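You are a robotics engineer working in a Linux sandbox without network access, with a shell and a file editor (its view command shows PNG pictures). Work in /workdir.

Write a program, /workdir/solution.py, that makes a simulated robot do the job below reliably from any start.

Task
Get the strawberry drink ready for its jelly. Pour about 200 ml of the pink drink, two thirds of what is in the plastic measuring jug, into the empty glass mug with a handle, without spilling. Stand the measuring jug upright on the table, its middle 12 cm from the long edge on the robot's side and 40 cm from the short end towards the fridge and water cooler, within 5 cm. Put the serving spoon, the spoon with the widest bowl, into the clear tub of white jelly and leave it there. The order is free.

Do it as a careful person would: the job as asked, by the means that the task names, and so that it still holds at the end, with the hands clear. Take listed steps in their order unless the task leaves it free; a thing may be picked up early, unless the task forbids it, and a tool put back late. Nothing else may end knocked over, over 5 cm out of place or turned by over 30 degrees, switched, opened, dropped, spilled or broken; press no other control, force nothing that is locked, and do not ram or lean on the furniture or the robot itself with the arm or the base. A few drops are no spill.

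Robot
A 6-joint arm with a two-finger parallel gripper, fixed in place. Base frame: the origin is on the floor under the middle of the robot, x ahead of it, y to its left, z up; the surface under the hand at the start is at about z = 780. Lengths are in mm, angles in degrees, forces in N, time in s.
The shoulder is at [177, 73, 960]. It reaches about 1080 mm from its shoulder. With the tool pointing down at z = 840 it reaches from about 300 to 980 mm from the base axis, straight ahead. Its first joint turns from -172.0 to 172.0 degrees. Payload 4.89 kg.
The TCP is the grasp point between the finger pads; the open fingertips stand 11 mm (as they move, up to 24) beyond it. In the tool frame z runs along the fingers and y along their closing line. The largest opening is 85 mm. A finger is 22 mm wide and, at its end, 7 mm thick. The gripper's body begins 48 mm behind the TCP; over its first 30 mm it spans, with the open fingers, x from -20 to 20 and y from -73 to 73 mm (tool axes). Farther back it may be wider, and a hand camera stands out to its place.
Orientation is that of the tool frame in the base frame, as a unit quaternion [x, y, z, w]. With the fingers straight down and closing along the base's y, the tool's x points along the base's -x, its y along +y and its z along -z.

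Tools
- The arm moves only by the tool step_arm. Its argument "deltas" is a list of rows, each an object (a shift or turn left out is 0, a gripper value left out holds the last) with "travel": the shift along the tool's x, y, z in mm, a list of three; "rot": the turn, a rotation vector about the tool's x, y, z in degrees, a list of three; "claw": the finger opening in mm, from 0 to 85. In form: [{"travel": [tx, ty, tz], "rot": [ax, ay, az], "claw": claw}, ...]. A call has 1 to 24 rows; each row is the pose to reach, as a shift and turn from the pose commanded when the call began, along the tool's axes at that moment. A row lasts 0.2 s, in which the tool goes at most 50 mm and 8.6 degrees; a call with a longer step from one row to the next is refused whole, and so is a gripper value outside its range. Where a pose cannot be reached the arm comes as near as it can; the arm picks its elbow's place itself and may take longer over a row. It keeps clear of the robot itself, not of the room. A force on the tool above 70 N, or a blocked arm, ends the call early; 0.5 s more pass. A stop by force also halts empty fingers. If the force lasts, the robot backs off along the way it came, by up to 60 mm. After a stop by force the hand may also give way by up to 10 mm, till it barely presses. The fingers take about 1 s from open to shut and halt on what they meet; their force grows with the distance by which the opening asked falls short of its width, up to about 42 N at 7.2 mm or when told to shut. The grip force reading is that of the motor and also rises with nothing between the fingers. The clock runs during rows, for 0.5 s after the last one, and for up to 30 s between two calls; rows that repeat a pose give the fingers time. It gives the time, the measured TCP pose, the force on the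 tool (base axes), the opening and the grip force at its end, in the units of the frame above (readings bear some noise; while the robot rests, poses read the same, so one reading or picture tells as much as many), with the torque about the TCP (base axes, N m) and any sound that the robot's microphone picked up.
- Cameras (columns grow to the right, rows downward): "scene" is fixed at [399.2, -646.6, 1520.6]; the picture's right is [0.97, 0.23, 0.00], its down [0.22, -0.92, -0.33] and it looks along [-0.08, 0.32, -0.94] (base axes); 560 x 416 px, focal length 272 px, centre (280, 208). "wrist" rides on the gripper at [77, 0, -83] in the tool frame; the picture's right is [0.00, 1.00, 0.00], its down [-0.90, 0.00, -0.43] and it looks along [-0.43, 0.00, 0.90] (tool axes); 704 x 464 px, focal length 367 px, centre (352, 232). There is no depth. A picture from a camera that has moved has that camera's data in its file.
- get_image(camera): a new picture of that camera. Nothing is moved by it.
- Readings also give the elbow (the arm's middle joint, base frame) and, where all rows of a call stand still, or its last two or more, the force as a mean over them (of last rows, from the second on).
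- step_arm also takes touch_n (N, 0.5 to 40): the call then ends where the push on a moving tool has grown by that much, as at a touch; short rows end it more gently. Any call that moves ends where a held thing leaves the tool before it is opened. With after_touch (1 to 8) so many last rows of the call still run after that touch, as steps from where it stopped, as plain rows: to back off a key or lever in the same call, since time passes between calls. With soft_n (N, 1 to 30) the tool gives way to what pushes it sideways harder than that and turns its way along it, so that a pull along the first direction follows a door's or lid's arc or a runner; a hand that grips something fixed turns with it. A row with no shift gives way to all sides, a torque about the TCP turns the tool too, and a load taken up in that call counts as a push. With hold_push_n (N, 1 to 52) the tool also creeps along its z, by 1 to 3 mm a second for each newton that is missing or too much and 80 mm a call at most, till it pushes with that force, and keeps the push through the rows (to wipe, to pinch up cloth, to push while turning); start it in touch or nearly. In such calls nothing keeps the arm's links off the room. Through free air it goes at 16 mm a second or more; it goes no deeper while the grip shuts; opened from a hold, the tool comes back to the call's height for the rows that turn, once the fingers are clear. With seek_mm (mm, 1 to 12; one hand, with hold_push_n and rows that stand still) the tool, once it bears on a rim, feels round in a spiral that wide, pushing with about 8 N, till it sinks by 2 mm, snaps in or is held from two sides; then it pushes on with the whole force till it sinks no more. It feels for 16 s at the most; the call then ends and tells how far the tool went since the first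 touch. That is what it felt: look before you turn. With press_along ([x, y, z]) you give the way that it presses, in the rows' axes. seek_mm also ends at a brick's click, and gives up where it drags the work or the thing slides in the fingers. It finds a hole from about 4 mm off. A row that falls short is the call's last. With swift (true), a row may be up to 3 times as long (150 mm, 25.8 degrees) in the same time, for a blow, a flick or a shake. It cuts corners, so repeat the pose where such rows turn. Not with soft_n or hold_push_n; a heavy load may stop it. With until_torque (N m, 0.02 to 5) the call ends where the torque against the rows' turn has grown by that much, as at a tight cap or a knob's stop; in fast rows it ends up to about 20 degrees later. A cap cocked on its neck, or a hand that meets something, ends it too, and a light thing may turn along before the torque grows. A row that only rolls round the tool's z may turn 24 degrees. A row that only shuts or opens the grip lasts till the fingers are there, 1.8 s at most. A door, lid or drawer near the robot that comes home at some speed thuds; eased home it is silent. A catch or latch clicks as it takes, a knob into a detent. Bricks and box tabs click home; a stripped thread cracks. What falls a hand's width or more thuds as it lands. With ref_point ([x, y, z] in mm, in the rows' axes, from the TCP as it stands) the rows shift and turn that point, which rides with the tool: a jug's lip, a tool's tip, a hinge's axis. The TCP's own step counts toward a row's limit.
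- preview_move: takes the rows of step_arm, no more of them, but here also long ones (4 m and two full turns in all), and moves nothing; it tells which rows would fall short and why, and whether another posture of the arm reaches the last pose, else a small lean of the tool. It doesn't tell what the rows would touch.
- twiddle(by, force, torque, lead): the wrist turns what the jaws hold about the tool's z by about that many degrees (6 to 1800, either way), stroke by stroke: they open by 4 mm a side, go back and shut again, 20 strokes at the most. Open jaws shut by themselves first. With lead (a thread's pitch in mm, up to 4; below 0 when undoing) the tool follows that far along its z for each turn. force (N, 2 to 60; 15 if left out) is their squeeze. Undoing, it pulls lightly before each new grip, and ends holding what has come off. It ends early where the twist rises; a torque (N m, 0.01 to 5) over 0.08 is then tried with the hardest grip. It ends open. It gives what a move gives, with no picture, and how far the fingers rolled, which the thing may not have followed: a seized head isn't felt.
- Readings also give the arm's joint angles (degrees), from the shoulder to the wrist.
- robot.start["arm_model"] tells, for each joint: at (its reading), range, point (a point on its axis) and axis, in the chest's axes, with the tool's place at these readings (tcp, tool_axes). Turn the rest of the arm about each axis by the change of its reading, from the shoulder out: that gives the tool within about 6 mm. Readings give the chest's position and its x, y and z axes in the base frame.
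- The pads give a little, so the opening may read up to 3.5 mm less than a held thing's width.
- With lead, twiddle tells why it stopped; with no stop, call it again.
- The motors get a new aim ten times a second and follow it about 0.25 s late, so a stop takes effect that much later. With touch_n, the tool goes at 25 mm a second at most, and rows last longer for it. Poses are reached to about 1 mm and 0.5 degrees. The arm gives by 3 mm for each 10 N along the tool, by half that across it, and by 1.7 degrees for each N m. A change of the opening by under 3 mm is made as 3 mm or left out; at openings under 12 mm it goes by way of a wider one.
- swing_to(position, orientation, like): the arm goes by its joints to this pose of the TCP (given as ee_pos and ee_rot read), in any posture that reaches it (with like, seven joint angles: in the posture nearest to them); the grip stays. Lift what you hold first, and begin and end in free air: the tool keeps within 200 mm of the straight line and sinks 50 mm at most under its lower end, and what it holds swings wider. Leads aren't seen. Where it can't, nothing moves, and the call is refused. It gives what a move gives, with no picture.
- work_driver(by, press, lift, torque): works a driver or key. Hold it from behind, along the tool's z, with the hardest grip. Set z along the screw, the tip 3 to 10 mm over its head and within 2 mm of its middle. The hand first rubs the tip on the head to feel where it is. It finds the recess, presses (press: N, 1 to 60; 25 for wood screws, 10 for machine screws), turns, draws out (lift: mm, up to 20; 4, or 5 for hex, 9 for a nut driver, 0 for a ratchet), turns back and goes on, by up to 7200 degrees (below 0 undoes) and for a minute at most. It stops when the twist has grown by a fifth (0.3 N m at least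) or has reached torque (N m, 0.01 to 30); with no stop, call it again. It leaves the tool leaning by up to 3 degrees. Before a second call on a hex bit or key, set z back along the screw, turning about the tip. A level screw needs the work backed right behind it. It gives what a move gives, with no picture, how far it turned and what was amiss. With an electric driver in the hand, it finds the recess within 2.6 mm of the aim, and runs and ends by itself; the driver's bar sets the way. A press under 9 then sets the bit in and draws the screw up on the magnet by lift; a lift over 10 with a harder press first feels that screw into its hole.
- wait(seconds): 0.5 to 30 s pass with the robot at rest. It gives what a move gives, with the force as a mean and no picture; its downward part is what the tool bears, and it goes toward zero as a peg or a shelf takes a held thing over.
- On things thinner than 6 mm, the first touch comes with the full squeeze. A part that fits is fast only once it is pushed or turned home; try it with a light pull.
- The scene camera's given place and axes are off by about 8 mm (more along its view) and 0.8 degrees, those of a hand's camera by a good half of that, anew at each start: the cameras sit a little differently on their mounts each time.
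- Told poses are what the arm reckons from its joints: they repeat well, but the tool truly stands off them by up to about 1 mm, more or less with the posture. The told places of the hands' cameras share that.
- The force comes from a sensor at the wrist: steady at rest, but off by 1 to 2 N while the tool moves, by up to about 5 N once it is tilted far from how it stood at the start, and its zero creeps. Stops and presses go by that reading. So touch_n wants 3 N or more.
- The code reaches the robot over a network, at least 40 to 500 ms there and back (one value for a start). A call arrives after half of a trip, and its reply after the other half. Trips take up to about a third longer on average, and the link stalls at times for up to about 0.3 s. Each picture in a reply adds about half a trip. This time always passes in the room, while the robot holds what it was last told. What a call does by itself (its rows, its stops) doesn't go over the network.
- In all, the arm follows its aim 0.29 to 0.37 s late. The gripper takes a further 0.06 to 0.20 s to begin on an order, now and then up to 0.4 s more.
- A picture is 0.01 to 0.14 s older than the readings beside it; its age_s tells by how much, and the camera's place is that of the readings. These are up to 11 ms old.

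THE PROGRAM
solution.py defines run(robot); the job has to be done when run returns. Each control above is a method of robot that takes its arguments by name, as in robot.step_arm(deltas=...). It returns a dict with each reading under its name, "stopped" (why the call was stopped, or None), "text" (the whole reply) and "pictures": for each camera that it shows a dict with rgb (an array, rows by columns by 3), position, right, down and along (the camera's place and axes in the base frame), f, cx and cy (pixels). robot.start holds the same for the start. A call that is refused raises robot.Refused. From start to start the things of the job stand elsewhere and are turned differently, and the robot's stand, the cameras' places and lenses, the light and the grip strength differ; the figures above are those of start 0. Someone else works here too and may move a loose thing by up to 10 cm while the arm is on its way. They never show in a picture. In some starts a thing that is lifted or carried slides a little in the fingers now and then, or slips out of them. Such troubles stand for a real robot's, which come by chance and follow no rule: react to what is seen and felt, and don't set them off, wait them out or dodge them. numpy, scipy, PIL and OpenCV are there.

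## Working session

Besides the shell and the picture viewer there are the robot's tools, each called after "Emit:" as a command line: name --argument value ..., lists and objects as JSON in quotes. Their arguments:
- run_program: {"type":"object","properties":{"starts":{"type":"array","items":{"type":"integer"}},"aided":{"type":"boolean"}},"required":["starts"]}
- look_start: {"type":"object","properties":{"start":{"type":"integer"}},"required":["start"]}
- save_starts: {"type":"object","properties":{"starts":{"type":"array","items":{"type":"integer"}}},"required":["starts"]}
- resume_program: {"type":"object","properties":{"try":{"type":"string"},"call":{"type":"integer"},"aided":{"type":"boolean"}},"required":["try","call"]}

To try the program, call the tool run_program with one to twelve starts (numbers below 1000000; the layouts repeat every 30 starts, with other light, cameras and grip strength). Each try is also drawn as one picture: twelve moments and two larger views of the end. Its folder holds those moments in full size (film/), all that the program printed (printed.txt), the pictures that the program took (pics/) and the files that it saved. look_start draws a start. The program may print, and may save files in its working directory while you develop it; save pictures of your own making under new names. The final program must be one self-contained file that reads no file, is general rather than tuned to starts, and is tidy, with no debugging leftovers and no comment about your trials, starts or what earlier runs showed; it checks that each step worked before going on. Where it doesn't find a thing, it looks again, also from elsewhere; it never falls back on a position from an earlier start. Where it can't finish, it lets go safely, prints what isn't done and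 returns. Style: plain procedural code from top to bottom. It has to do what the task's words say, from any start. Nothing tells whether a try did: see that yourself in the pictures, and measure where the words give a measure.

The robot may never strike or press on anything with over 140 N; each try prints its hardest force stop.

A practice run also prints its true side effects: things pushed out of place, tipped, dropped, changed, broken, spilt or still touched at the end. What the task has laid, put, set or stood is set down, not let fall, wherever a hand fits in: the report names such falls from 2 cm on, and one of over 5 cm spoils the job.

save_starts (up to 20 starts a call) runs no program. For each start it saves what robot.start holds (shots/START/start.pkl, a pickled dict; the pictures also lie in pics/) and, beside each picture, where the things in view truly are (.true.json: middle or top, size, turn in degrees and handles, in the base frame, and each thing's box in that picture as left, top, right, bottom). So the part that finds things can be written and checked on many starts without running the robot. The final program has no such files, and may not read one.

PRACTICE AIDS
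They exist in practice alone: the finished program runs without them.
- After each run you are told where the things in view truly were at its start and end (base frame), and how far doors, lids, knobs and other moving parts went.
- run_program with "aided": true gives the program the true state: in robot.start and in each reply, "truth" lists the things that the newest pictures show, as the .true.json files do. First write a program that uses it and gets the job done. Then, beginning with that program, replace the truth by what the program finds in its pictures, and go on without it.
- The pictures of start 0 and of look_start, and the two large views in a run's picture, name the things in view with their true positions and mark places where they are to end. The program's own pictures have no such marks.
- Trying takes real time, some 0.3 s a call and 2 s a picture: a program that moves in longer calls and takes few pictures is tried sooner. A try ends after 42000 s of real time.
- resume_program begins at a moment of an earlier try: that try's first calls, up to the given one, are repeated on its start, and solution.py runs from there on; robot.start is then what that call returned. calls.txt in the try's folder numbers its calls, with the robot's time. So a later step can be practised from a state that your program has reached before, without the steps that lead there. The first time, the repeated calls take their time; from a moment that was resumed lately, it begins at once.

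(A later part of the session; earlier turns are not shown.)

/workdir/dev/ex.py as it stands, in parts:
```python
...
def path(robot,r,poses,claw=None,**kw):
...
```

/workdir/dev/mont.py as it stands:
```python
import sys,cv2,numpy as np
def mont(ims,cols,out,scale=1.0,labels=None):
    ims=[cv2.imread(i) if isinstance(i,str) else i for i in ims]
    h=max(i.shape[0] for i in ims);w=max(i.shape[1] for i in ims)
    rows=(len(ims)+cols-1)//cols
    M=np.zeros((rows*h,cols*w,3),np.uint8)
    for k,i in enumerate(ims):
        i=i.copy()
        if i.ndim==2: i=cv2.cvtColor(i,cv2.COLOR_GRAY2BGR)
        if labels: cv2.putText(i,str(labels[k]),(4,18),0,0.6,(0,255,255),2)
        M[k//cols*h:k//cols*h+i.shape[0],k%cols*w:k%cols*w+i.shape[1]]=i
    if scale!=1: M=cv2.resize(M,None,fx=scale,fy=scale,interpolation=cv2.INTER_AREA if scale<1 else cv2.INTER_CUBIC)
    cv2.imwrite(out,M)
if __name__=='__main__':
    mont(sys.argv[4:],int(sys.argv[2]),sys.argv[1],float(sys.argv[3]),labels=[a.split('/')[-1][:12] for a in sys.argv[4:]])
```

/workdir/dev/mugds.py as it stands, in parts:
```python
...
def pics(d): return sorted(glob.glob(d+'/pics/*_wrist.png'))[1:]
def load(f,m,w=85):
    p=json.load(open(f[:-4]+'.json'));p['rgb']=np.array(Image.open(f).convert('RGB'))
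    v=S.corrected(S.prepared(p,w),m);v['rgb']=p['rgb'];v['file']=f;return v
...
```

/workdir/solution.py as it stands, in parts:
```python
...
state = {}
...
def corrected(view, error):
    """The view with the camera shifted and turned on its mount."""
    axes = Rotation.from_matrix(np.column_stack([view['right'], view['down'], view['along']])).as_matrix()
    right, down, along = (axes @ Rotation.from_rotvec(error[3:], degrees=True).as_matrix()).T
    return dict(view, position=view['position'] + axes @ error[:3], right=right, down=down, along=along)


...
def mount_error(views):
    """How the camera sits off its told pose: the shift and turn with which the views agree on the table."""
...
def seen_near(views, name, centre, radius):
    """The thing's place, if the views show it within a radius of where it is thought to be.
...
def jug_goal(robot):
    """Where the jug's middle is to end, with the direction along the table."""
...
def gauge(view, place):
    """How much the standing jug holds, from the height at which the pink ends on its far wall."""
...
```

View /workdir/runs/058_start51/film.png

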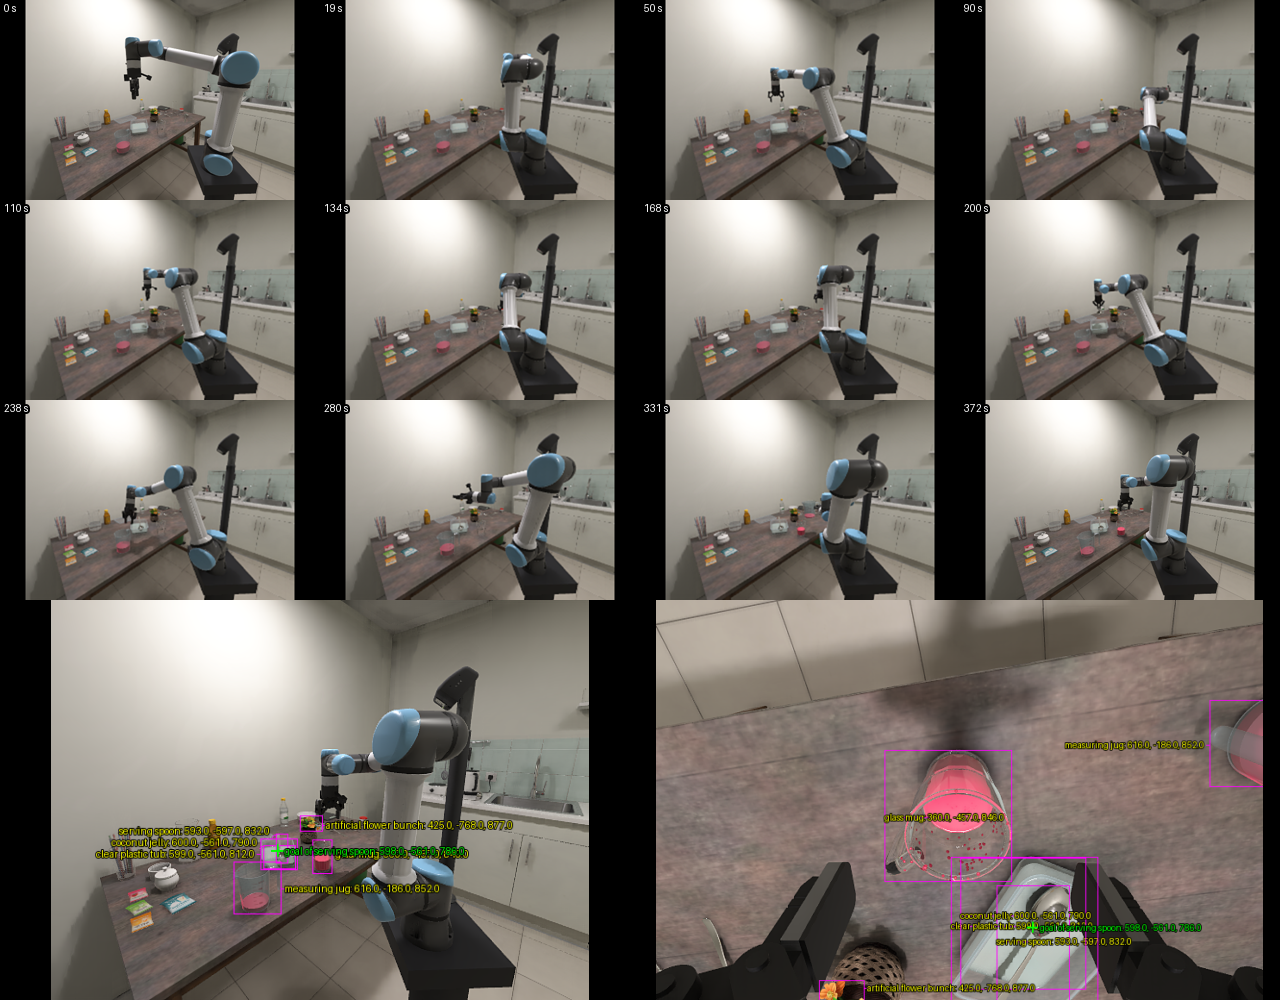

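```bash
cd /workdir; sed -n 28,110p runs/058_start51/calls.txt | tr '\n' ';'; echo; ls runs/058_start51/pics/*wrist.png | xargs -n1 basename | cut -c1-3 | tr '\n' ' '; echo;  ls runs/058_start58/pics/*wrist.png | xargs -n1 basename | cut -c1-3 | tr '\n' ' '
```

```text
28 76.5 s get_image;29 79.4 s step_arm;30 81.3 s step_arm;31 83.4 s step_arm;32 83.6 s get_image;33 89.7 s step_arm;34 91.3 s step_arm;35 94.2 s step_arm;36 95.2 s step_arm;37 96.9 s step_arm;38 99.2 s step_arm;39 101.0 s step_arm;40 106.1 s step_arm;41 106.3 s get_image;42 110.1 s step_arm;43 110.3 s get_image;44 115.0 s step_arm;45 115.2 s get_image;46 118.9 s step_arm;47 119.1 s get_image;48 122.2 s step_arm;49 122.4 s get_image;50 126.2 s step_arm;51 126.4 s get_image;52 129.3 s step_arm;53 131.9 s step_arm;54 134.0 s step_arm;55 134.2 s get_image;56 140.2 s step_arm;57 141.9 s step_arm;58 144.4 s step_arm;59 145.5 s step_arm;60 147.0 s step_arm;61 149.2 s step_arm;62 151.1 s step_arm;63 155.3 s step_arm;64 155.5 s get_image;65 159.3 s step_arm;66 159.5 s get_image;67 163.7 s step_arm;68 164.0 s get_image;69 167.7 s step_arm;70 167.9 s get_image;71 170.7 s step_arm;72 170.9 s get_image;73 174.7 s step_arm;74 174.9 s get_image;75 178.0 s step_arm;76 181.3 s step_arm;77 183.3 s step_arm;78 183.5 s get_image;79 189.5 s step_arm;80 191.4 s step_arm;81 194.6 s step_arm;82 197.4 s step_arm;83 197.6 s get_image;84 200.2 s step_arm;85 202.7 s step_arm;86 205.5 s step_arm;87 207.0 s step_arm;88 209.2 s step_arm;89 211.1 s step_arm;90 212.9 s step_arm;91 214.8 s step_arm;92 215.0 s get_image;93 218.8 s step_arm;94 218.9 s get_image;95 224.2 s step_arm;96 224.4 s get_image;97 228.2 s step_arm;98 228.4 s get_image;99 233.9 s step_arm;100 235.4 s step_arm;101 235.6 s get_image;102 237.5 s step_arm;103 242.4 s step_arm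;104 244.2 s step_arm;105 245.7 s step_arm;106 248.5 s step_arm;107 250.2 s step_arm;108 252.3 s step_arm;109 253.8 s step_arm;110 256.0 s step_arm;
000 002 005 007 010 012 015 017 020 023 025 028 030 033 035 040 052 055 057 060 062 065 070 081 084 086 089 091 093 098 104 115 117 120 122 125 140 143 145 147 152 166 168 175 195 200 202 205 
000 002 005 007 010 012 015 017 020 023 025 028 030 033 035 040 045 057 060 062 065 070 074 087 090 092 095 099 104 110 121 123 126 128 133 147 150 152 154 159 173 176 182 202 207 210 212 
```

```bash
cd /workdir && python3 dev/mont.py view/a.png 4 .55 runs/058_start51/pics/{035,040,060,062,070,089,093,104}_wrist.png runs/058_start58/pics/{035,040,045,065,074,092,099,104}_wrist.png
```

```text
(no output)
```

View /workdir/view/a.png

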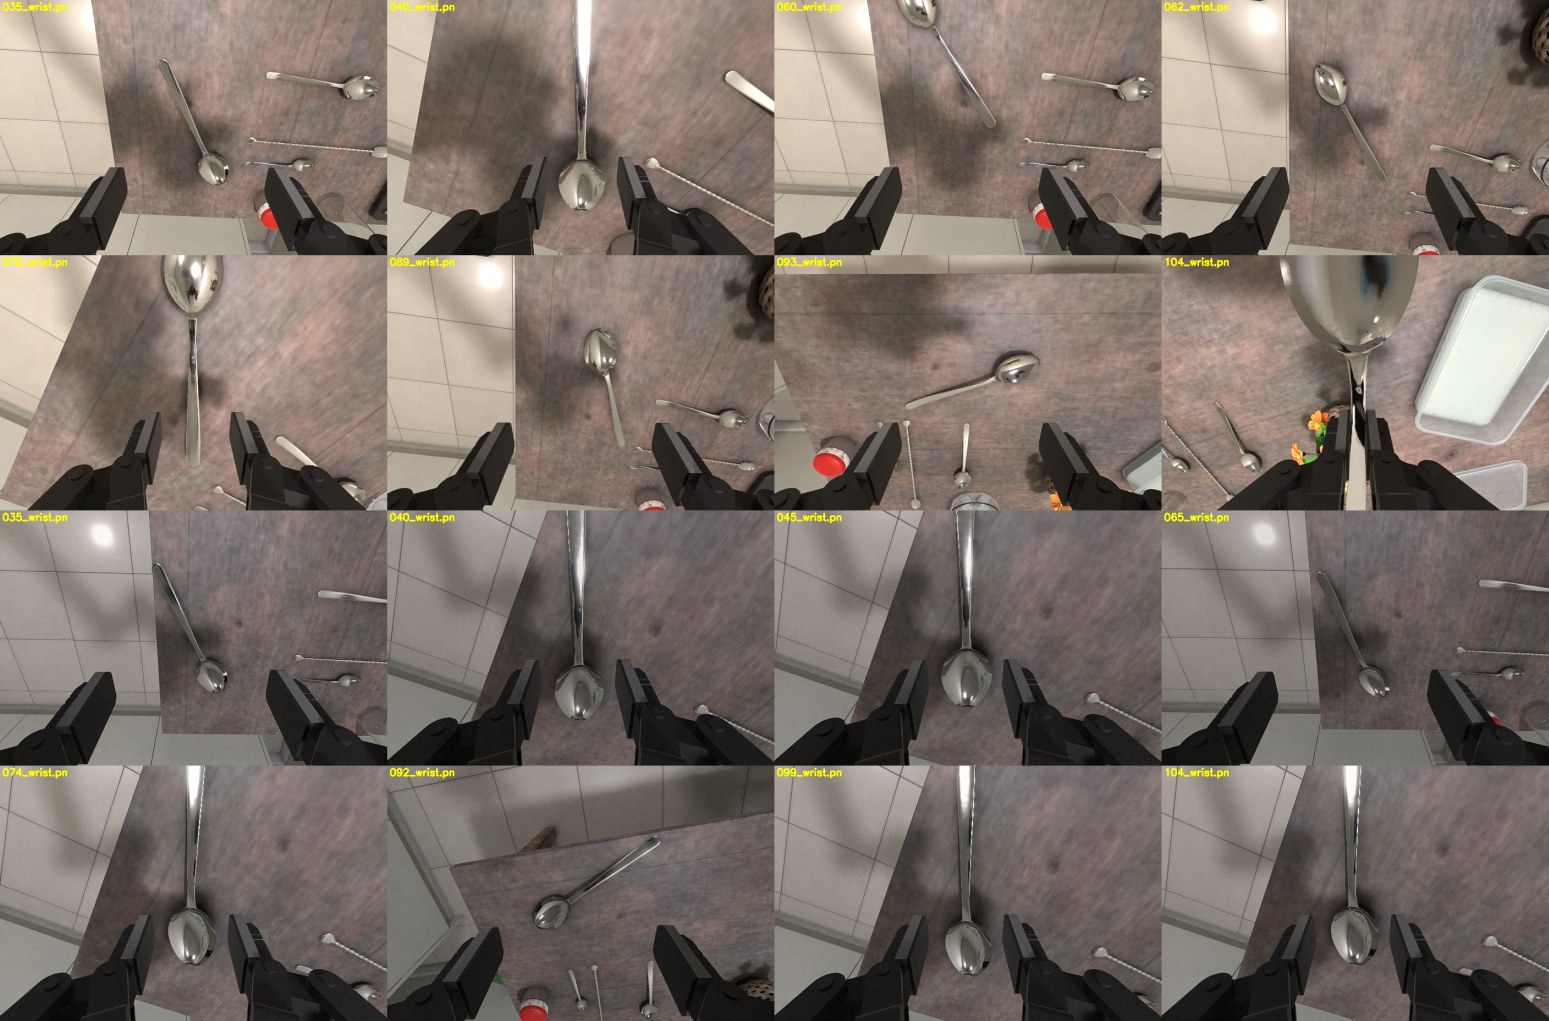

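Emit:
run_program --starts '[52,53,55,57,98,100,105,109]'

```text
start 52: the program ran to its end; ended at 390 s after 168 calls; force stops 0; side effects: none; picture: runs/059_start52/film.png
truly, at the start (base frame, mm): measuring jug middle [612.0, -239.0, 852.0], turned -119.0 degrees; glass mug middle [439.0, -492.0, 846.0], turned -103.0 degrees; table front strip top [407.0, -477.0, 780.0], turned -135.0 degrees; serving spoon middle [236.0, -619.0, 791.0], turned 39.0 degrees; clear plastic tub middle [680.0, -581.0, 812.0], turned 156.0 degrees
truly, at the end (base frame, mm): measuring jug middle [651.0, -225.0, 852.0], turned -151.0 degrees; glass mug middle [439.0, -492.0, 846.0], turned -103.0 degrees; table front strip top [407.0, -477.0, 780.0], turned -135.0 degrees; serving spoon middle [715.0, -591.0, 832.0], turned 156.0 degrees; clear plastic tub middle [680.0, -581.0, 812.0], turned 156.0 degrees; coconut jelly middle [681.0, -580.0, 790.0]; artificial flower bunch middle [461.0, -803.0, 877.0], turned -135.0 degrees
truly, parts that move: golden syrup bottle flip lid turns from 0 (shut) to 150 (open) degrees: -0 at the start, -0 to -0 on the way, -0 at the end
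put_spoon_in_tub: the fingers do not hold the spoon
put_spoon_in_tub: stopped in row 10: the held thing left the tool; the commanded pose is now the measured one

start 53: the program ran to its end; ended at 321 s after 154 calls; force stops 0; side effects: none; picture: runs/059_start53/film.png
truly, at the start (base frame, mm): measuring jug middle [679.0, -202.0, 852.0], turned -55.0 degrees; glass mug middle [365.0, -459.0, 846.0], turned 73.0 degrees; table front strip top [407.0, -477.0, 780.0], turned -135.0 degrees; serving spoon middle [142.0, -800.0, 791.0], turned -157.0 degrees; clear plastic tub middle [606.0, -574.0, 812.0], turned 85.0 degrees
truly, at the end (base frame, mm): measuring jug middle [648.0, -226.0, 852.0], turned -151.0 degrees; glass mug middle [365.0, -459.0, 846.0], turned 73.0 degrees; serving spoon middle [592.0, -524.0, 832.0], turned -97.0 degrees; clear plastic tub middle [606.0, -574.0, 812.0], turned 85.0 degrees; coconut jelly middle [607.0, -575.0, 790.0]; artificial flower bunch middle [461.0, -803.0, 877.0], turned -135.0 degrees
truly, parts that move: dial turns from 0 (shut) to 355 (open) degrees: 0 at the start, 0 to 0 on the way, 0 at the end
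put_spoon_in_tub: the fingers do not hold the spoon

start 55: the program ran to its end; ended at 273 s after 126 calls; force stops 0; side effects: none; picture: runs/059_start55/film.png
truly, at the start (base frame, mm): measuring jug middle [672.0, -255.0, 852.0], turned 138.0 degrees; glass mug middle [290.0, -426.0, 846.0], turned -159.0 degrees; table front strip top [371.0, -442.0, 780.0], turned -135.0 degrees; serving spoon middle [233.0, -701.0, 791.0], turned -134.0 degrees; clear plastic tub middle [634.0, -550.0, 812.0], turned 171.0 degrees
truly, at the end (base frame, mm): measuring jug middle [615.0, -188.0, 852.0], turned -151.0 degrees; glass mug middle [290.0, -426.0, 846.0], turned -159.0 degrees; table front strip top [371.0, -442.0, 780.0], turned -135.0 degrees; serving spoon middle [601.0, -536.0, 831.0], turned -8.0 degrees; clear plastic tub middle [634.0, -550.0, 812.0], turned 171.0 degrees
truly, parts that move: dial turns from 0 (shut) to 355 (open) degrees: 0 at the start, 0 to 0 on the way, 0 at the end

start 57: the program ran to its end; ended at 331 s after 148 calls; force stops 0; side effects: none; picture: runs/059_start57/film.png
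truly, at the start (base frame, mm): measuring jug middle [551.0, -194.0, 852.0], turned 176.0 degrees; glass mug middle [493.0, -385.0, 846.0], turned 134.0 degrees; table front strip top [371.0, -442.0, 780.0], turned -135.0 degrees; serving spoon middle [232.0, -614.0, 791.0], turned 159.0 degrees; clear plastic tub middle [662.0, -494.0, 812.0], turned 58.0 degrees
truly, at the end (base frame, mm): measuring jug middle [626.0, -180.0, 852.0], turned -150.0 degrees; glass mug middle [493.0, -385.0, 846.0], turned 134.0 degrees; table front strip top [371.0, -442.0, 780.0], turned -135.0 degrees; serving spoon middle [624.0, -515.0, 832.0], turned 57.0 degrees; clear plastic tub middle [662.0, -494.0, 812.0], turned 58.0 degrees; coconut jelly middle [662.0, -495.0, 790.0]; artificial flower bunch middle [425.0, -768.0, 877.0], turned -135.0 degrees
truly, parts that move: golden syrup bottle flip lid turns from 0 (shut) to 150 (open) degrees: -0 at the start, -0 to -0 on the way, -0 at the end
put_spoon_in_tub: the fingers do not hold the spoon

start 98: the program ran to its end; ended at 315 s after 131 calls; force stops 0; side effects: none; picture: runs/059_start98/film.png
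truly, at the start (base frame, mm): measuring jug middle [651.0, -293.0, 852.0], turned 27.0 degrees; glass mug middle [502.0, -394.0, 846.0], turned -61.0 degrees; table front strip top [442.0, -442.0, 780.0], turned -135.0 degrees; serving spoon middle [112.0, -679.0, 791.0], turned -119.0 degrees; clear plastic tub middle [814.0, -632.0, 812.0], turned 45.0 degrees
truly, at the end (base frame, mm): measuring jug middle [691.0, -190.0, 852.0], turned -150.0 degrees; glass mug middle [502.0, -394.0, 846.0], turned -62.0 degrees; table front strip top [442.0, -442.0, 780.0], turned -135.0 degrees; serving spoon middle [842.0, -582.0, 833.0], turned -132.0 degrees; clear plastic tub middle [814.0, -632.0, 812.0], turned 45.0 degrees
truly, parts that move: golden syrup bottle flip lid turns from 0 (shut) to 150 (open) degrees: -0 at the start, -0 to -0 on the way, -0 at the end; dial turns from 0 (shut) to 355 (open) degrees: 0 at the start, 0 to 0 on the way, 0 at the end

start 100: the program ran to its end; ended at 280 s after 132 calls; force stops 0; side effects: none; picture: runs/059_start100/film.png
truly, at the start (base frame, mm): measuring jug middle [519.0, -362.0, 852.0], turned -19.0 degrees; glass mug middle [328.0, -448.0, 846.0], turned -116.0 degrees; table front strip top [407.0, -477.0, 780.0], turned -135.0 degrees; serving spoon middle [63.0, -829.0, 791.0], turned 175.0 degrees; clear plastic tub middle [672.0, -540.0, 812.0], turned 52.0 degrees
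truly, at the end (base frame, mm): measuring jug middle [649.0, -223.0, 852.0], turned -152.0 degrees; glass mug middle [328.0, -448.0, 846.0], turned -116.0 degrees; table front strip top [407.0, -477.0, 780.0], turned -135.0 degrees; serving spoon middle [690.0, -486.0, 833.0], turned -129.0 degrees; clear plastic tub middle [672.0, -540.0, 812.0], turned 52.0 degrees
truly, parts that move: dial turns from 0 (shut) to 355 (open) degrees: 0 at the start, 0 to 0 on the way, 0 at the end; golden syrup bottle flip lid turns from 0 (shut) to 150 (open) degrees: -0 at the start, -0 to -0 on the way, -0 at the end

start 105: the program ran to its end; ended at 280 s after 131 calls; force stops 0; side effects: none; picture: runs/059_start105/film.png
truly, at the start (base frame, mm): measuring jug middle [595.0, -422.0, 852.0], turned -59.0 degrees; glass mug middle [499.0, -540.0, 846.0], turned -38.0 degrees; table front strip top [407.0, -477.0, 780.0], turned -135.0 degrees; serving spoon middle [177.0, -689.0, 791.0], turned -100.0 degrees; clear plastic tub middle [725.0, -652.0, 812.0], turned -35.0 degrees
truly, at the end (base frame, mm): measuring jug middle [649.0, -227.0, 852.0], turned -150.0 degrees; glass mug middle [499.0, -540.0, 846.0], turned -38.0 degrees; table front strip top [407.0, -477.0, 780.0], turned -135.0 degrees; serving spoon middle [768.0, -680.0, 833.0], turned 145.0 degrees; clear plastic tub middle [725.0, -652.0, 812.0], turned -35.0 degrees; artificial flower bunch middle [461.0, -803.0, 877.0], turned -135.0 degrees; woven flower basket middle [476.0, -807.0, 826.0], turned -135.0 degrees; coconut jelly middle [724.0, -652.0, 790.0]
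truly, parts that move: golden syrup bottle flip lid turns from 0 (shut) to 150 (open) degrees: -0 at the start, -0 to -0 on the way, -0 at the end; dial turns from 0 (shut) to 355 (open) degrees: 0 at the start, 0 to 0 on the way, 0 at the end

start 109: the program ran to its end; ended at 267 s after 126 calls; force stops 0; side effects: none; picture: runs/059_start109/film.png
truly, at the start (base frame, mm): measuring jug middle [469.0, -366.0, 852.0], turned 102.0 degrees; glass mug middle [294.0, -507.0, 846.0], turned -66.0 degrees; table front strip top [371.0, -513.0, 780.0], turned -135.0 degrees; serving spoon middle [114.0, -749.0, 791.0], turned -24.0 degrees; clear plastic tub middle [703.0, -626.0, 812.0], turned -130.0 degrees
truly, at the end (base frame, mm): glass mug middle [294.0, -507.0, 846.0], turned -66.0 degrees; serving spoon middle [706.0, -592.0, 831.0], turned -129.0 degrees; clear plastic tub middle [703.0, -626.0, 812.0], turned -130.0 degrees
truly, parts that move: dial turns from 0 (shut) to 355 (open) degrees: 0 at the start, 0 to 0 on the way, 0 at the end; golden syrup bottle flip lid turns from 0 (shut) to 150 (open) degrees: -0 at the start, -0 to -0 on the way, -0 at the end
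```

```bash
cd /workdir; cmp solution.py dev/solution_v8.py && cmp solution.py runs/059_start109/solution.py && echo same; cat > dev/t_amount.py <<'EOF'
import sys;sys.path.insert(0,'/workdir/dev')
from mugds import *
ims=[]
for d in sys.argv[1:]:
    P=pics(d)
    if not os.path.exists(d+'/m.npy'):
        V=[load(p,np.zeros(6)) for p in P[:8]];m=np.zeros(6)
        for _ in range(2):
            e=S.mount_error(V);m=m+e;V=[S.corrected(v,e) for v in V]
        np.save(d+'/m.npy',m)
    m=np.load(d+'/m.npy')
    S.state['survey']=[load(p,m) for p in P[:8]];goal=S.jug_goal(None)
    side=[]
    for p in P[8:]:
        j=json.load(open(p[:-4]+'.json'))
        if -.78<j['along'][2]<-.6 and j['position'][2]<1130: side.append(p)
    out=[]
    for p in side:
        v=load(p,m,85)
        pl=S.seen_near([v],'jug',np.r_[goal[:2],goal[2]-15],130)
        if pl is None: continue
        out.append((os.path.basename(p)[:3],round(S.gauge(v,pl)),pl.round().tolist()));last=v,pl
    print(d,'goal',goal.round(),out,'poured',out[0][1]-out[-1][1],flush=True)
EOF
(python3 dev/t_amount.py runs/058_* runs/059_start109 > /tmp/a.txt 2>&1 & python3 dev/t_amount.py runs/059_start{52,53,55,57,98,100,105} > /tmp/b.txt 2>&1; wait); cat /tmp/a.txt /tmp/b.txt
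```

```text
same
runs/058_start50 goal [ 657. -219. -135.] [('076', 301, [595.0, -207.0, 322.0]), ('106', 299, [664.0, -213.0, 209.0]), ('151', 84, [664.0, -217.0, 202.0])] poured 217
runs/058_start51 goal [ 623. -184. -135.] [('125', 283, [672.0, -211.0, 250.0]), ('152', 304, [631.0, -179.0, -150.0]), ('195', 88, [630.0, -179.0, 209.0])] poured 195
runs/058_start54 goal [ 622. -257. -135.] [('070', 276, [621.0, -372.0, 95.0]), ('099', 301, [631.0, -252.0, -151.0]), ('143', 92, [633.0, -252.0, -152.0])] poured 184
runs/058_start56 goal [ 730. -219. -135.] [('071', 295, [732.0, -131.0, 322.0]), ('099', 301, [738.0, -214.0, -151.0]), ('144', 102, [740.0, -216.0, -151.0])] poured 193
runs/058_start58 goal [ 656. -291. -135.] [('159', 299, [663.0, -288.0, 210.0]), ('202', 86, [661.0, -287.0, 209.0])] poured 213
runs/058_start59 goal [ 586. -221. -135.] [('072', 297, [523.0, -196.0, 319.0]), ('102', 299, [605.0, -202.0, 209.0]), ('146', 94, [603.0, -205.0, 208.0])] poured 203
runs/059_start109 goal [ 620. -257. -135.] [('098', 304, [628.0, -253.0, -151.0]), ('142', 108, [625.0, -255.0, 209.0])] poured 196
runs/059_start52 goal [ 658. -221. -135.] [('119', 289, [621.0, -224.0, 241.0]), ('146', 299, [666.0, -216.0, 210.0]), ('189', 92, [665.0, -217.0, 208.0])] poured 197
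runs/059_start53 goal [ 656. -223. -135.] [('102', 5, [672.0, -191.0, 305.0]), ('130', 304, [664.0, -218.0, -151.0]), ('173', 96, [663.0, -219.0, 209.0])] poured -91
runs/059_start55 goal [ 621. -185. -135.] [('069', 293, [686.0, -267.0, 139.0]), ('097', 301, [630.0, -180.0, 210.0]), ('141', 108, [629.0, -181.0, 209.0])] poured 185
runs/059_start57 goal [ 620. -187. -135.] [('097', 268, [567.0, -197.0, 176.0]), ('124', 312, [640.0, -169.0, 209.0]), ('167', 108, [638.0, -172.0, 210.0])] poured 160
runs/059_start98 goal [ 697. -183. -135.] [('075', 297, [639.0, -301.0, 27.0]), ('104', 301, [706.0, -180.0, -149.0]), ('148', 102, [705.0, -181.0, 210.0])] poured 195
runs/059_start100 goal [ 655. -220. -135.] [('104', 301, [663.0, -216.0, 209.0]), ('148', 110, [663.0, -215.0, -152.0])] poured 191
runs/059_start105 goal [ 657. -220. -135.] [('103', 299, [664.0, -218.0, -151.0]), ('148', 100, [663.0, -220.0, -151.0])] poured 199
```

```bash
cd /workdir && python3 - <<'EOF'
import glob,cv2,numpy as np
ims=[]
for d in sorted(glob.glob('runs/058_*'))+sorted(glob.glob('runs/059_*')):
    f=sorted(glob.glob(d+'/pics/*_wrist.png'))[-1]
    im=cv2.resize(cv2.imread(f),None,fx=.55,fy=.55,interpolation=cv2.INTER_AREA)
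    cv2.putText(im,d.split('start')[-1],(4,18),0,.6,(0,255,255),2);ims.append(im)
while len(ims)%4: ims.append(ims[0]*0)
cv2.imwrite('view/a.png',np.vstack([np.hstack(ims[i:i+4]) for i in range(0,len(ims),4)]))
EOF
```

```text
(no output)
```

View /workdir/view/a.png

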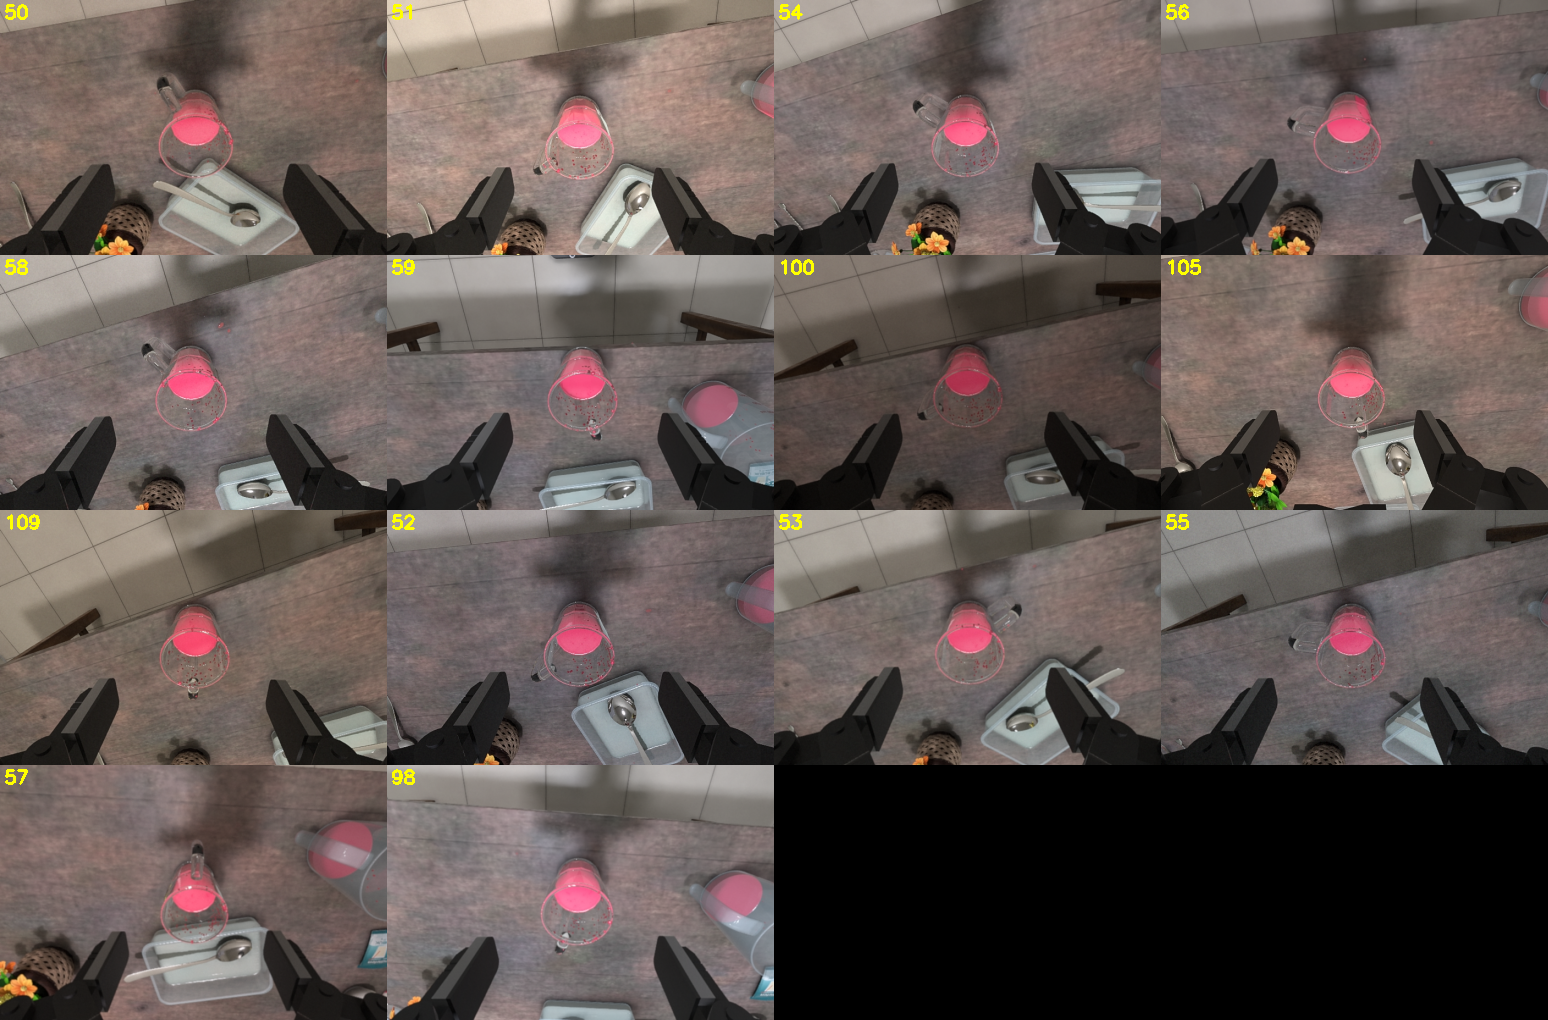

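View /workdir/runs/059_start109/film.png

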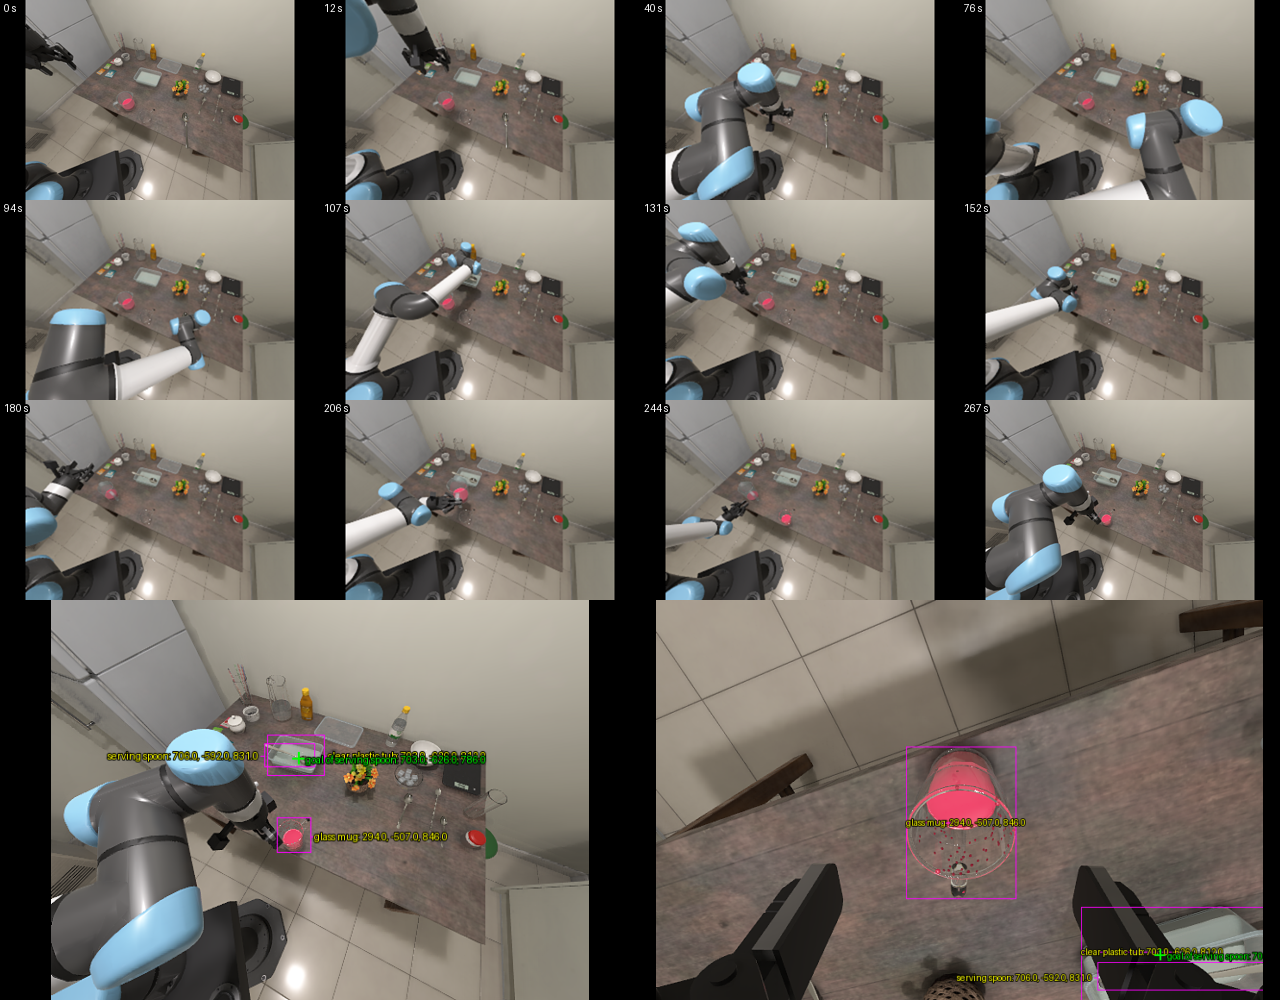

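Emit:
run_program --starts '[120,121,122,123,124,125,126,127]'

```text
start 120: the program ran to its end; ended at 261 s after 126 calls; force stops 0; side effects: none; picture: runs/060_start120/film.png
truly, at the start (base frame, mm): measuring jug middle [700.0, -307.0, 852.0], turned -163.0 degrees; glass mug middle [525.0, -467.0, 846.0], turned 59.0 degrees; table front strip top [442.0, -513.0, 780.0], turned -135.0 degrees; serving spoon middle [170.0, -806.0, 791.0], turned 74.0 degrees; clear plastic tub middle [666.0, -644.0, 812.0], turned 43.0 degrees
truly, at the end (base frame, mm): measuring jug middle [686.0, -260.0, 852.0], turned -150.0 degrees; glass mug middle [525.0, -467.0, 846.0], turned 59.0 degrees; table front strip top [442.0, -513.0, 780.0], turned -135.0 degrees; serving spoon middle [626.0, -652.0, 831.0], turned 42.0 degrees; clear plastic tub middle [666.0, -644.0, 812.0], turned 43.0 degrees; coconut jelly middle [666.0, -645.0, 790.0]; artificial flower bunch middle [496.0, -839.0, 877.0], turned -135.0 degrees
truly, parts that move: dial turns from 0 (shut) to 355 (open) degrees: 0 at the start, 0 to 0 on the way, 0 at the end

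start 121: the program ran to its end; ended at 374 s after 173 calls; force stops 0; side effects: none; picture: runs/060_start121/film.png
truly, at the start (base frame, mm): measuring jug middle [684.0, -205.0, 852.0], turned 123.0 degrees; glass mug middle [510.0, -283.0, 846.0], turned -34.0 degrees; table front strip top [442.0, -442.0, 780.0], turned -135.0 degrees; serving spoon middle [301.0, -564.0, 791.0], turned 112.0 degrees; clear plastic tub middle [624.0, -552.0, 812.0], turned -74.0 degrees
truly, at the end (base frame, mm): measuring jug middle [686.0, -181.0, 852.0], turned 134.0 degrees; glass mug middle [510.0, -283.0, 846.0], turned -34.0 degrees; table front strip top [442.0, -442.0, 780.0], turned -135.0 degrees; serving spoon middle [623.0, -587.0, 831.0], turned 106.0 degrees; clear plastic tub middle [624.0, -553.0, 812.0], turned -74.0 degrees

start 122: the program ran to its end; ended at 261 s after 128 calls; force stops 0; side effects: none; picture: runs/060_start122/film.png
truly, at the start (base frame, mm): measuring jug middle [719.0, -114.0, 852.0], turned 51.0 degrees; glass mug middle [410.0, -359.0, 846.0], turned 44.0 degrees; table front strip top [442.0, -442.0, 780.0], turned -135.0 degrees; serving spoon middle [440.0, -608.0, 791.0], turned 55.0 degrees; clear plastic tub middle [715.0, -612.0, 812.0], turned 38.0 degrees
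truly, at the end (base frame, mm): measuring jug middle [688.0, -187.0, 852.0], turned -152.0 degrees; glass mug middle [410.0, -359.0, 846.0], turned 44.0 degrees; table front strip top [442.0, -442.0, 780.0], turned -135.0 degrees; serving spoon middle [676.0, -617.0, 831.0], turned 39.0 degrees; clear plastic tub middle [715.0, -612.0, 812.0], turned 38.0 degrees
truly, parts that move: golden syrup bottle flip lid turns from 0 (shut) to 150 (open) degrees: -0 at the start, -0 to -0 on the way, -0 at the end

start 123: the program ran to its end; ended at 318 s after 131 calls; force stops 0; side effects: none; picture: runs/060_start123/film.png
truly, at the start (base frame, mm): measuring jug middle [663.0, -115.0, 852.0], turned -70.0 degrees; glass mug middle [399.0, -482.0, 846.0], turned -173.0 degrees; table front strip top [371.0, -442.0, 780.0], turned -135.0 degrees; serving spoon middle [151.0, -632.0, 791.0], turned -136.0 degrees; clear plastic tub middle [626.0, -604.0, 812.0], turned 149.0 degrees
truly, at the end (base frame, mm): measuring jug middle [617.0, -192.0, 852.0], turned -149.0 degrees; glass mug middle [399.0, -482.0, 846.0], turned -173.0 degrees; table front strip top [371.0, -442.0, 780.0], turned -135.0 degrees; serving spoon middle [675.0, -628.0, 833.0], turned 149.0 degrees; clear plastic tub middle [626.0, -604.0, 812.0], turned 149.0 degrees; artificial flower bunch middle [425.0, -768.0, 877.0], turned -135.0 degrees; coconut jelly middle [626.0, -603.0, 790.0]; woven flower basket middle [440.0, -772.0, 826.0], turned -135.0 degrees
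truly, parts that move: dial turns from 0 (shut) to 355 (open) degrees: 0 at the start, 0 to 0 on the way, 0 at the end; golden syrup bottle flip lid turns from 0 (shut) to 150 (open) degrees: -0 at the start, -0 to -0 on the way, -0 at the end

start 124: the program ran to its end; ended at 399 s after 184 calls; force stops 0; side effects: none; picture: runs/060_start124/film.png
truly, at the start (base frame, mm): measuring jug middle [698.0, -282.0, 852.0], turned 44.0 degrees; glass mug middle [480.0, -394.0, 846.0], turned 57.0 degrees; table front strip top [442.0, -442.0, 780.0], turned -135.0 degrees; serving spoon middle [248.0, -578.0, 791.0], turned -124.0 degrees; clear plastic tub middle [778.0, -545.0, 812.0], turned 30.0 degrees
truly, at the end (base frame, mm): measuring jug middle [687.0, -191.0, 852.0], turned -156.0 degrees; glass mug middle [480.0, -394.0, 846.0], turned 57.0 degrees; table front strip top [442.0, -442.0, 780.0], turned -135.0 degrees; serving spoon middle [723.0, -555.0, 833.0], turned 30.0 degrees; clear plastic tub middle [778.0, -545.0, 812.0], turned 30.0 degrees; artificial flower bunch middle [496.0, -768.0, 877.0], turned -135.0 degrees
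truly, parts that move: golden syrup bottle flip lid turns from 0 (shut) to 150 (open) degrees: -0 at the start, -0 to -0 on the way, -0 at the end
put_spoon_in_tub: stopped in row 5: the held thing left the tool; the commanded pose is now the measured one
put_spoon_in_tub: stopped in row 7: the held thing left the tool; the commanded pose is now the measured one

start 125: the program ran to its end; ended at 287 s after 127 calls; force stops 0; side effects: none; picture: runs/060_start125/film.png
truly, at the start (base frame, mm): measuring jug middle [670.0, -297.0, 852.0], turned -90.0 degrees; glass mug middle [435.0, -395.0, 846.0], turned 146.0 degrees; table front strip top [371.0, -442.0, 780.0], turned -135.0 degrees; serving spoon middle [45.0, -778.0, 791.0], turned 5.0 degrees; clear plastic tub middle [631.0, -637.0, 812.0], turned -59.0 degrees
truly, at the end (base frame, mm): measuring jug middle [612.0, -190.0, 852.0], turned -150.0 degrees; glass mug middle [435.0, -395.0, 846.0], turned 146.0 degrees; table front strip top [371.0, -442.0, 780.0], turned -135.0 degrees; serving spoon middle [643.0, -669.0, 831.0], turned 122.0 degrees; clear plastic tub middle [631.0, -637.0, 812.0], turned -59.0 degrees; coconut jelly middle [630.0, -637.0, 790.0]
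truly, parts that move: dial turns from 0 (shut) to 355 (open) degrees: 0 at the start, 0 to 0 on the way, 0 at the end

start 126: the program ran to its end; ended at 633 s after 299 calls; force stops 0; side effects: none; picture: runs/060_start126/film.png
truly, at the start (base frame, mm): measuring jug middle [674.0, -240.0, 852.0], turned -170.0 degrees; glass mug middle [500.0, -423.0, 846.0], turned -122.0 degrees; table front strip top [407.0, -477.0, 780.0], turned -135.0 degrees; serving spoon middle [64.0, -774.0, 791.0], turned -155.0 degrees; clear plastic tub middle [599.0, -646.0, 812.0], turned -35.0 degrees
truly, at the end (base frame, mm): measuring jug middle [654.0, -216.0, 852.0], turned 135.0 degrees; glass mug middle [500.0, -423.0, 846.0], turned -122.0 degrees; table front strip top [407.0, -477.0, 780.0], turned -135.0 degrees; serving spoon middle [563.0, -613.0, 833.0], turned -34.0 degrees; clear plastic tub middle [599.0, -646.0, 812.0], turned -35.0 degrees; coconut jelly middle [598.0, -647.0, 790.0]
truly, parts that move: dial turns from 0 (shut) to 355 (open) degrees: 0 at the start, 0 to 0 on the way, 0 at the end
put_spoon_in_tub: stopped in row 7: the held thing left the tool; the commanded pose is now the measured one
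put_spoon_in_tub: stopped in row 5: the held thing left the tool; the commanded pose is now the measured one
put_spoon_in_tub: stopped in row 8: the held thing left the tool; the commanded pose is now the measured one
put_spoon_in_tub: the fingers do not hold the spoon
put_spoon_in_tub: stopped in row 9: the held thing left the tool; the commanded pose is now the measured one
put_spoon_in_tub: stopped in row 11: the held thing left the tool; the commanded pose is now the measured one

start 127: the program ran to its end; ended at 317 s after 146 calls; force stops 0; side effects: none; picture: runs/060_start127/film.png
truly, at the start (base frame, mm): measuring jug middle [655.0, -146.0, 852.0], turned 20.0 degrees; glass mug middle [382.0, -485.0, 846.0], turned -64.0 degrees; table front strip top [407.0, -477.0, 780.0], turned -135.0 degrees; serving spoon middle [69.0, -825.0, 791.0], turned 5.0 degrees; clear plastic tub middle [703.0, -603.0, 812.0], turned -68.0 degrees
truly, at the end (base frame, mm): measuring jug middle [650.0, -231.0, 852.0], turned -154.0 degrees; glass mug middle [382.0, -485.0, 846.0], turned -64.0 degrees; table front strip top [407.0, -477.0, 780.0], turned -135.0 degrees; serving spoon middle [710.0, -633.0, 831.0], turned 98.0 degrees; clear plastic tub middle [703.0, -603.0, 812.0], turned -68.0 degrees; artificial flower bunch middle [461.0, -803.0, 877.0], turned -135.0 degrees
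truly, parts that move: dial turns from 0 (shut) to 355 (open) degrees: 0 at the start, 0 to 0 on the way, 0 at the end; golden syrup bottle flip lid turns from 0 (shut) to 150 (open) degrees: -0 at the start, -0 to -0 on the way, -0 at the end
put_spoon_in_tub: stopped in row 7: the held thing left the tool; the commanded pose is now the measured one
```

```bash
cd /workdir; sed -i "s/if -.78<j\['along'\]\[2\]<-.6 and/if -.78<j['along'][2]<-.6 and abs(j['right'][2])<.1 and j['position'][2]>1000 and/; s/'jug',np.r_\[goal\[:2\],goal\[2\]-15\],130)/'jug',np.r_[goal[:2],goal[2]-15],200)/" dev/t_amount.py; (python3 dev/t_amount.py runs/060_start12{0,1,2,3} > /tmp/a.txt 2>&1 & python3 dev/t_amount.py runs/060_start12{4,5,6,7} > /tmp/b.txt 2>&1; wait); cat /tmp/a.txt /tmp/b.txt | sed 's/ poured.*//'; python3 - <<'EOF'
import glob,cv2,json,numpy as np
ims=[]
def add(f,t):
    im=cv2.resize(cv2.imread(f),None,fx=.55,fy=.55,interpolation=cv2.INTER_AREA)
    cv2.putText(im,t,(4,18),0,.6,(0,255,255),2);ims.append(im)
for d in sorted(glob.glob('runs/060_*')): add(sorted(glob.glob(d+'/pics/*_wrist.png'))[-1],d.split('start')[-1])
low=[f for f in sorted(glob.glob('runs/060_start126/pics/*_wrist.png')) if json.load(open(f[:-4]+'.json'))['position'][2]<1010]
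for f in low[:8]: add(f,'126 '+f.split('/')[-1][:3])
while len(ims)%4: ims.append(ims[0]*0)
cv2.imwrite('view/a.png',np.vstack([np.hstack(ims[i:i+4]) for i in range(0,len(ims),4)]))
EOF
```

```text
runs/060_start120 goal [ 690. -255. -135.] [('070', 280, [714.0, -302.0, 197.0]), ('098', 297, [699.0, -249.0, -151.0]), ('142', 96, [701.0, -250.0, 209.0])]
runs/060_start121 goal [ 690. -186. -135.] [('098', 287, [691.0, -215.0, 124.0]), ('126', 295, [733.0, -146.0, 208.0]), ('170', 74, [732.0, -147.0, 209.0]), ('185', 51, [732.0, -147.0, 209.0])]
runs/060_start122 goal [ 694. -183. -135.] [('070', 308, [713.0, -126.0, 51.0]), ('100', 299, [702.0, -179.0, -150.0]), ('144', 92, [702.0, -179.0, 207.0])]
runs/060_start123 goal [ 621. -186. -135.] [('076', 5, [660.0, -101.0, 290.0]), ('104', 299, [631.0, -181.0, -150.0]), ('148', 92, [632.0, -183.0, -150.0])]
runs/060_start124 goal [ 693. -185. -135.] [('137', 289, [688.0, -294.0, 44.0]), ('164', 299, [701.0, -182.0, 209.0]), ('208', 86, [700.0, -185.0, -157.0])]
runs/060_start125 goal [ 619. -186. -135.] [('071', 268, [671.0, -283.0, 269.0]), ('099', 297, [626.0, -180.0, -150.0]), ('144', 108, [625.0, -181.0, 210.0])]
runs/060_start126 goal [ 658. -220. -135.] [('240', 278, [692.0, -237.0, 203.0]), ('266', 299, [688.0, -193.0, 210.0]), ('307', 88, [687.0, -188.0, 210.0]), ('322', 58, [689.0, -189.0, 210.0])]
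runs/060_start127 goal [ 657. -221. -135.] [('093', 295, [640.0, -150.0, 20.0]), ('121', 299, [661.0, -217.0, 209.0]), ('165', 96, [661.0, -223.0, -154.0])]
```

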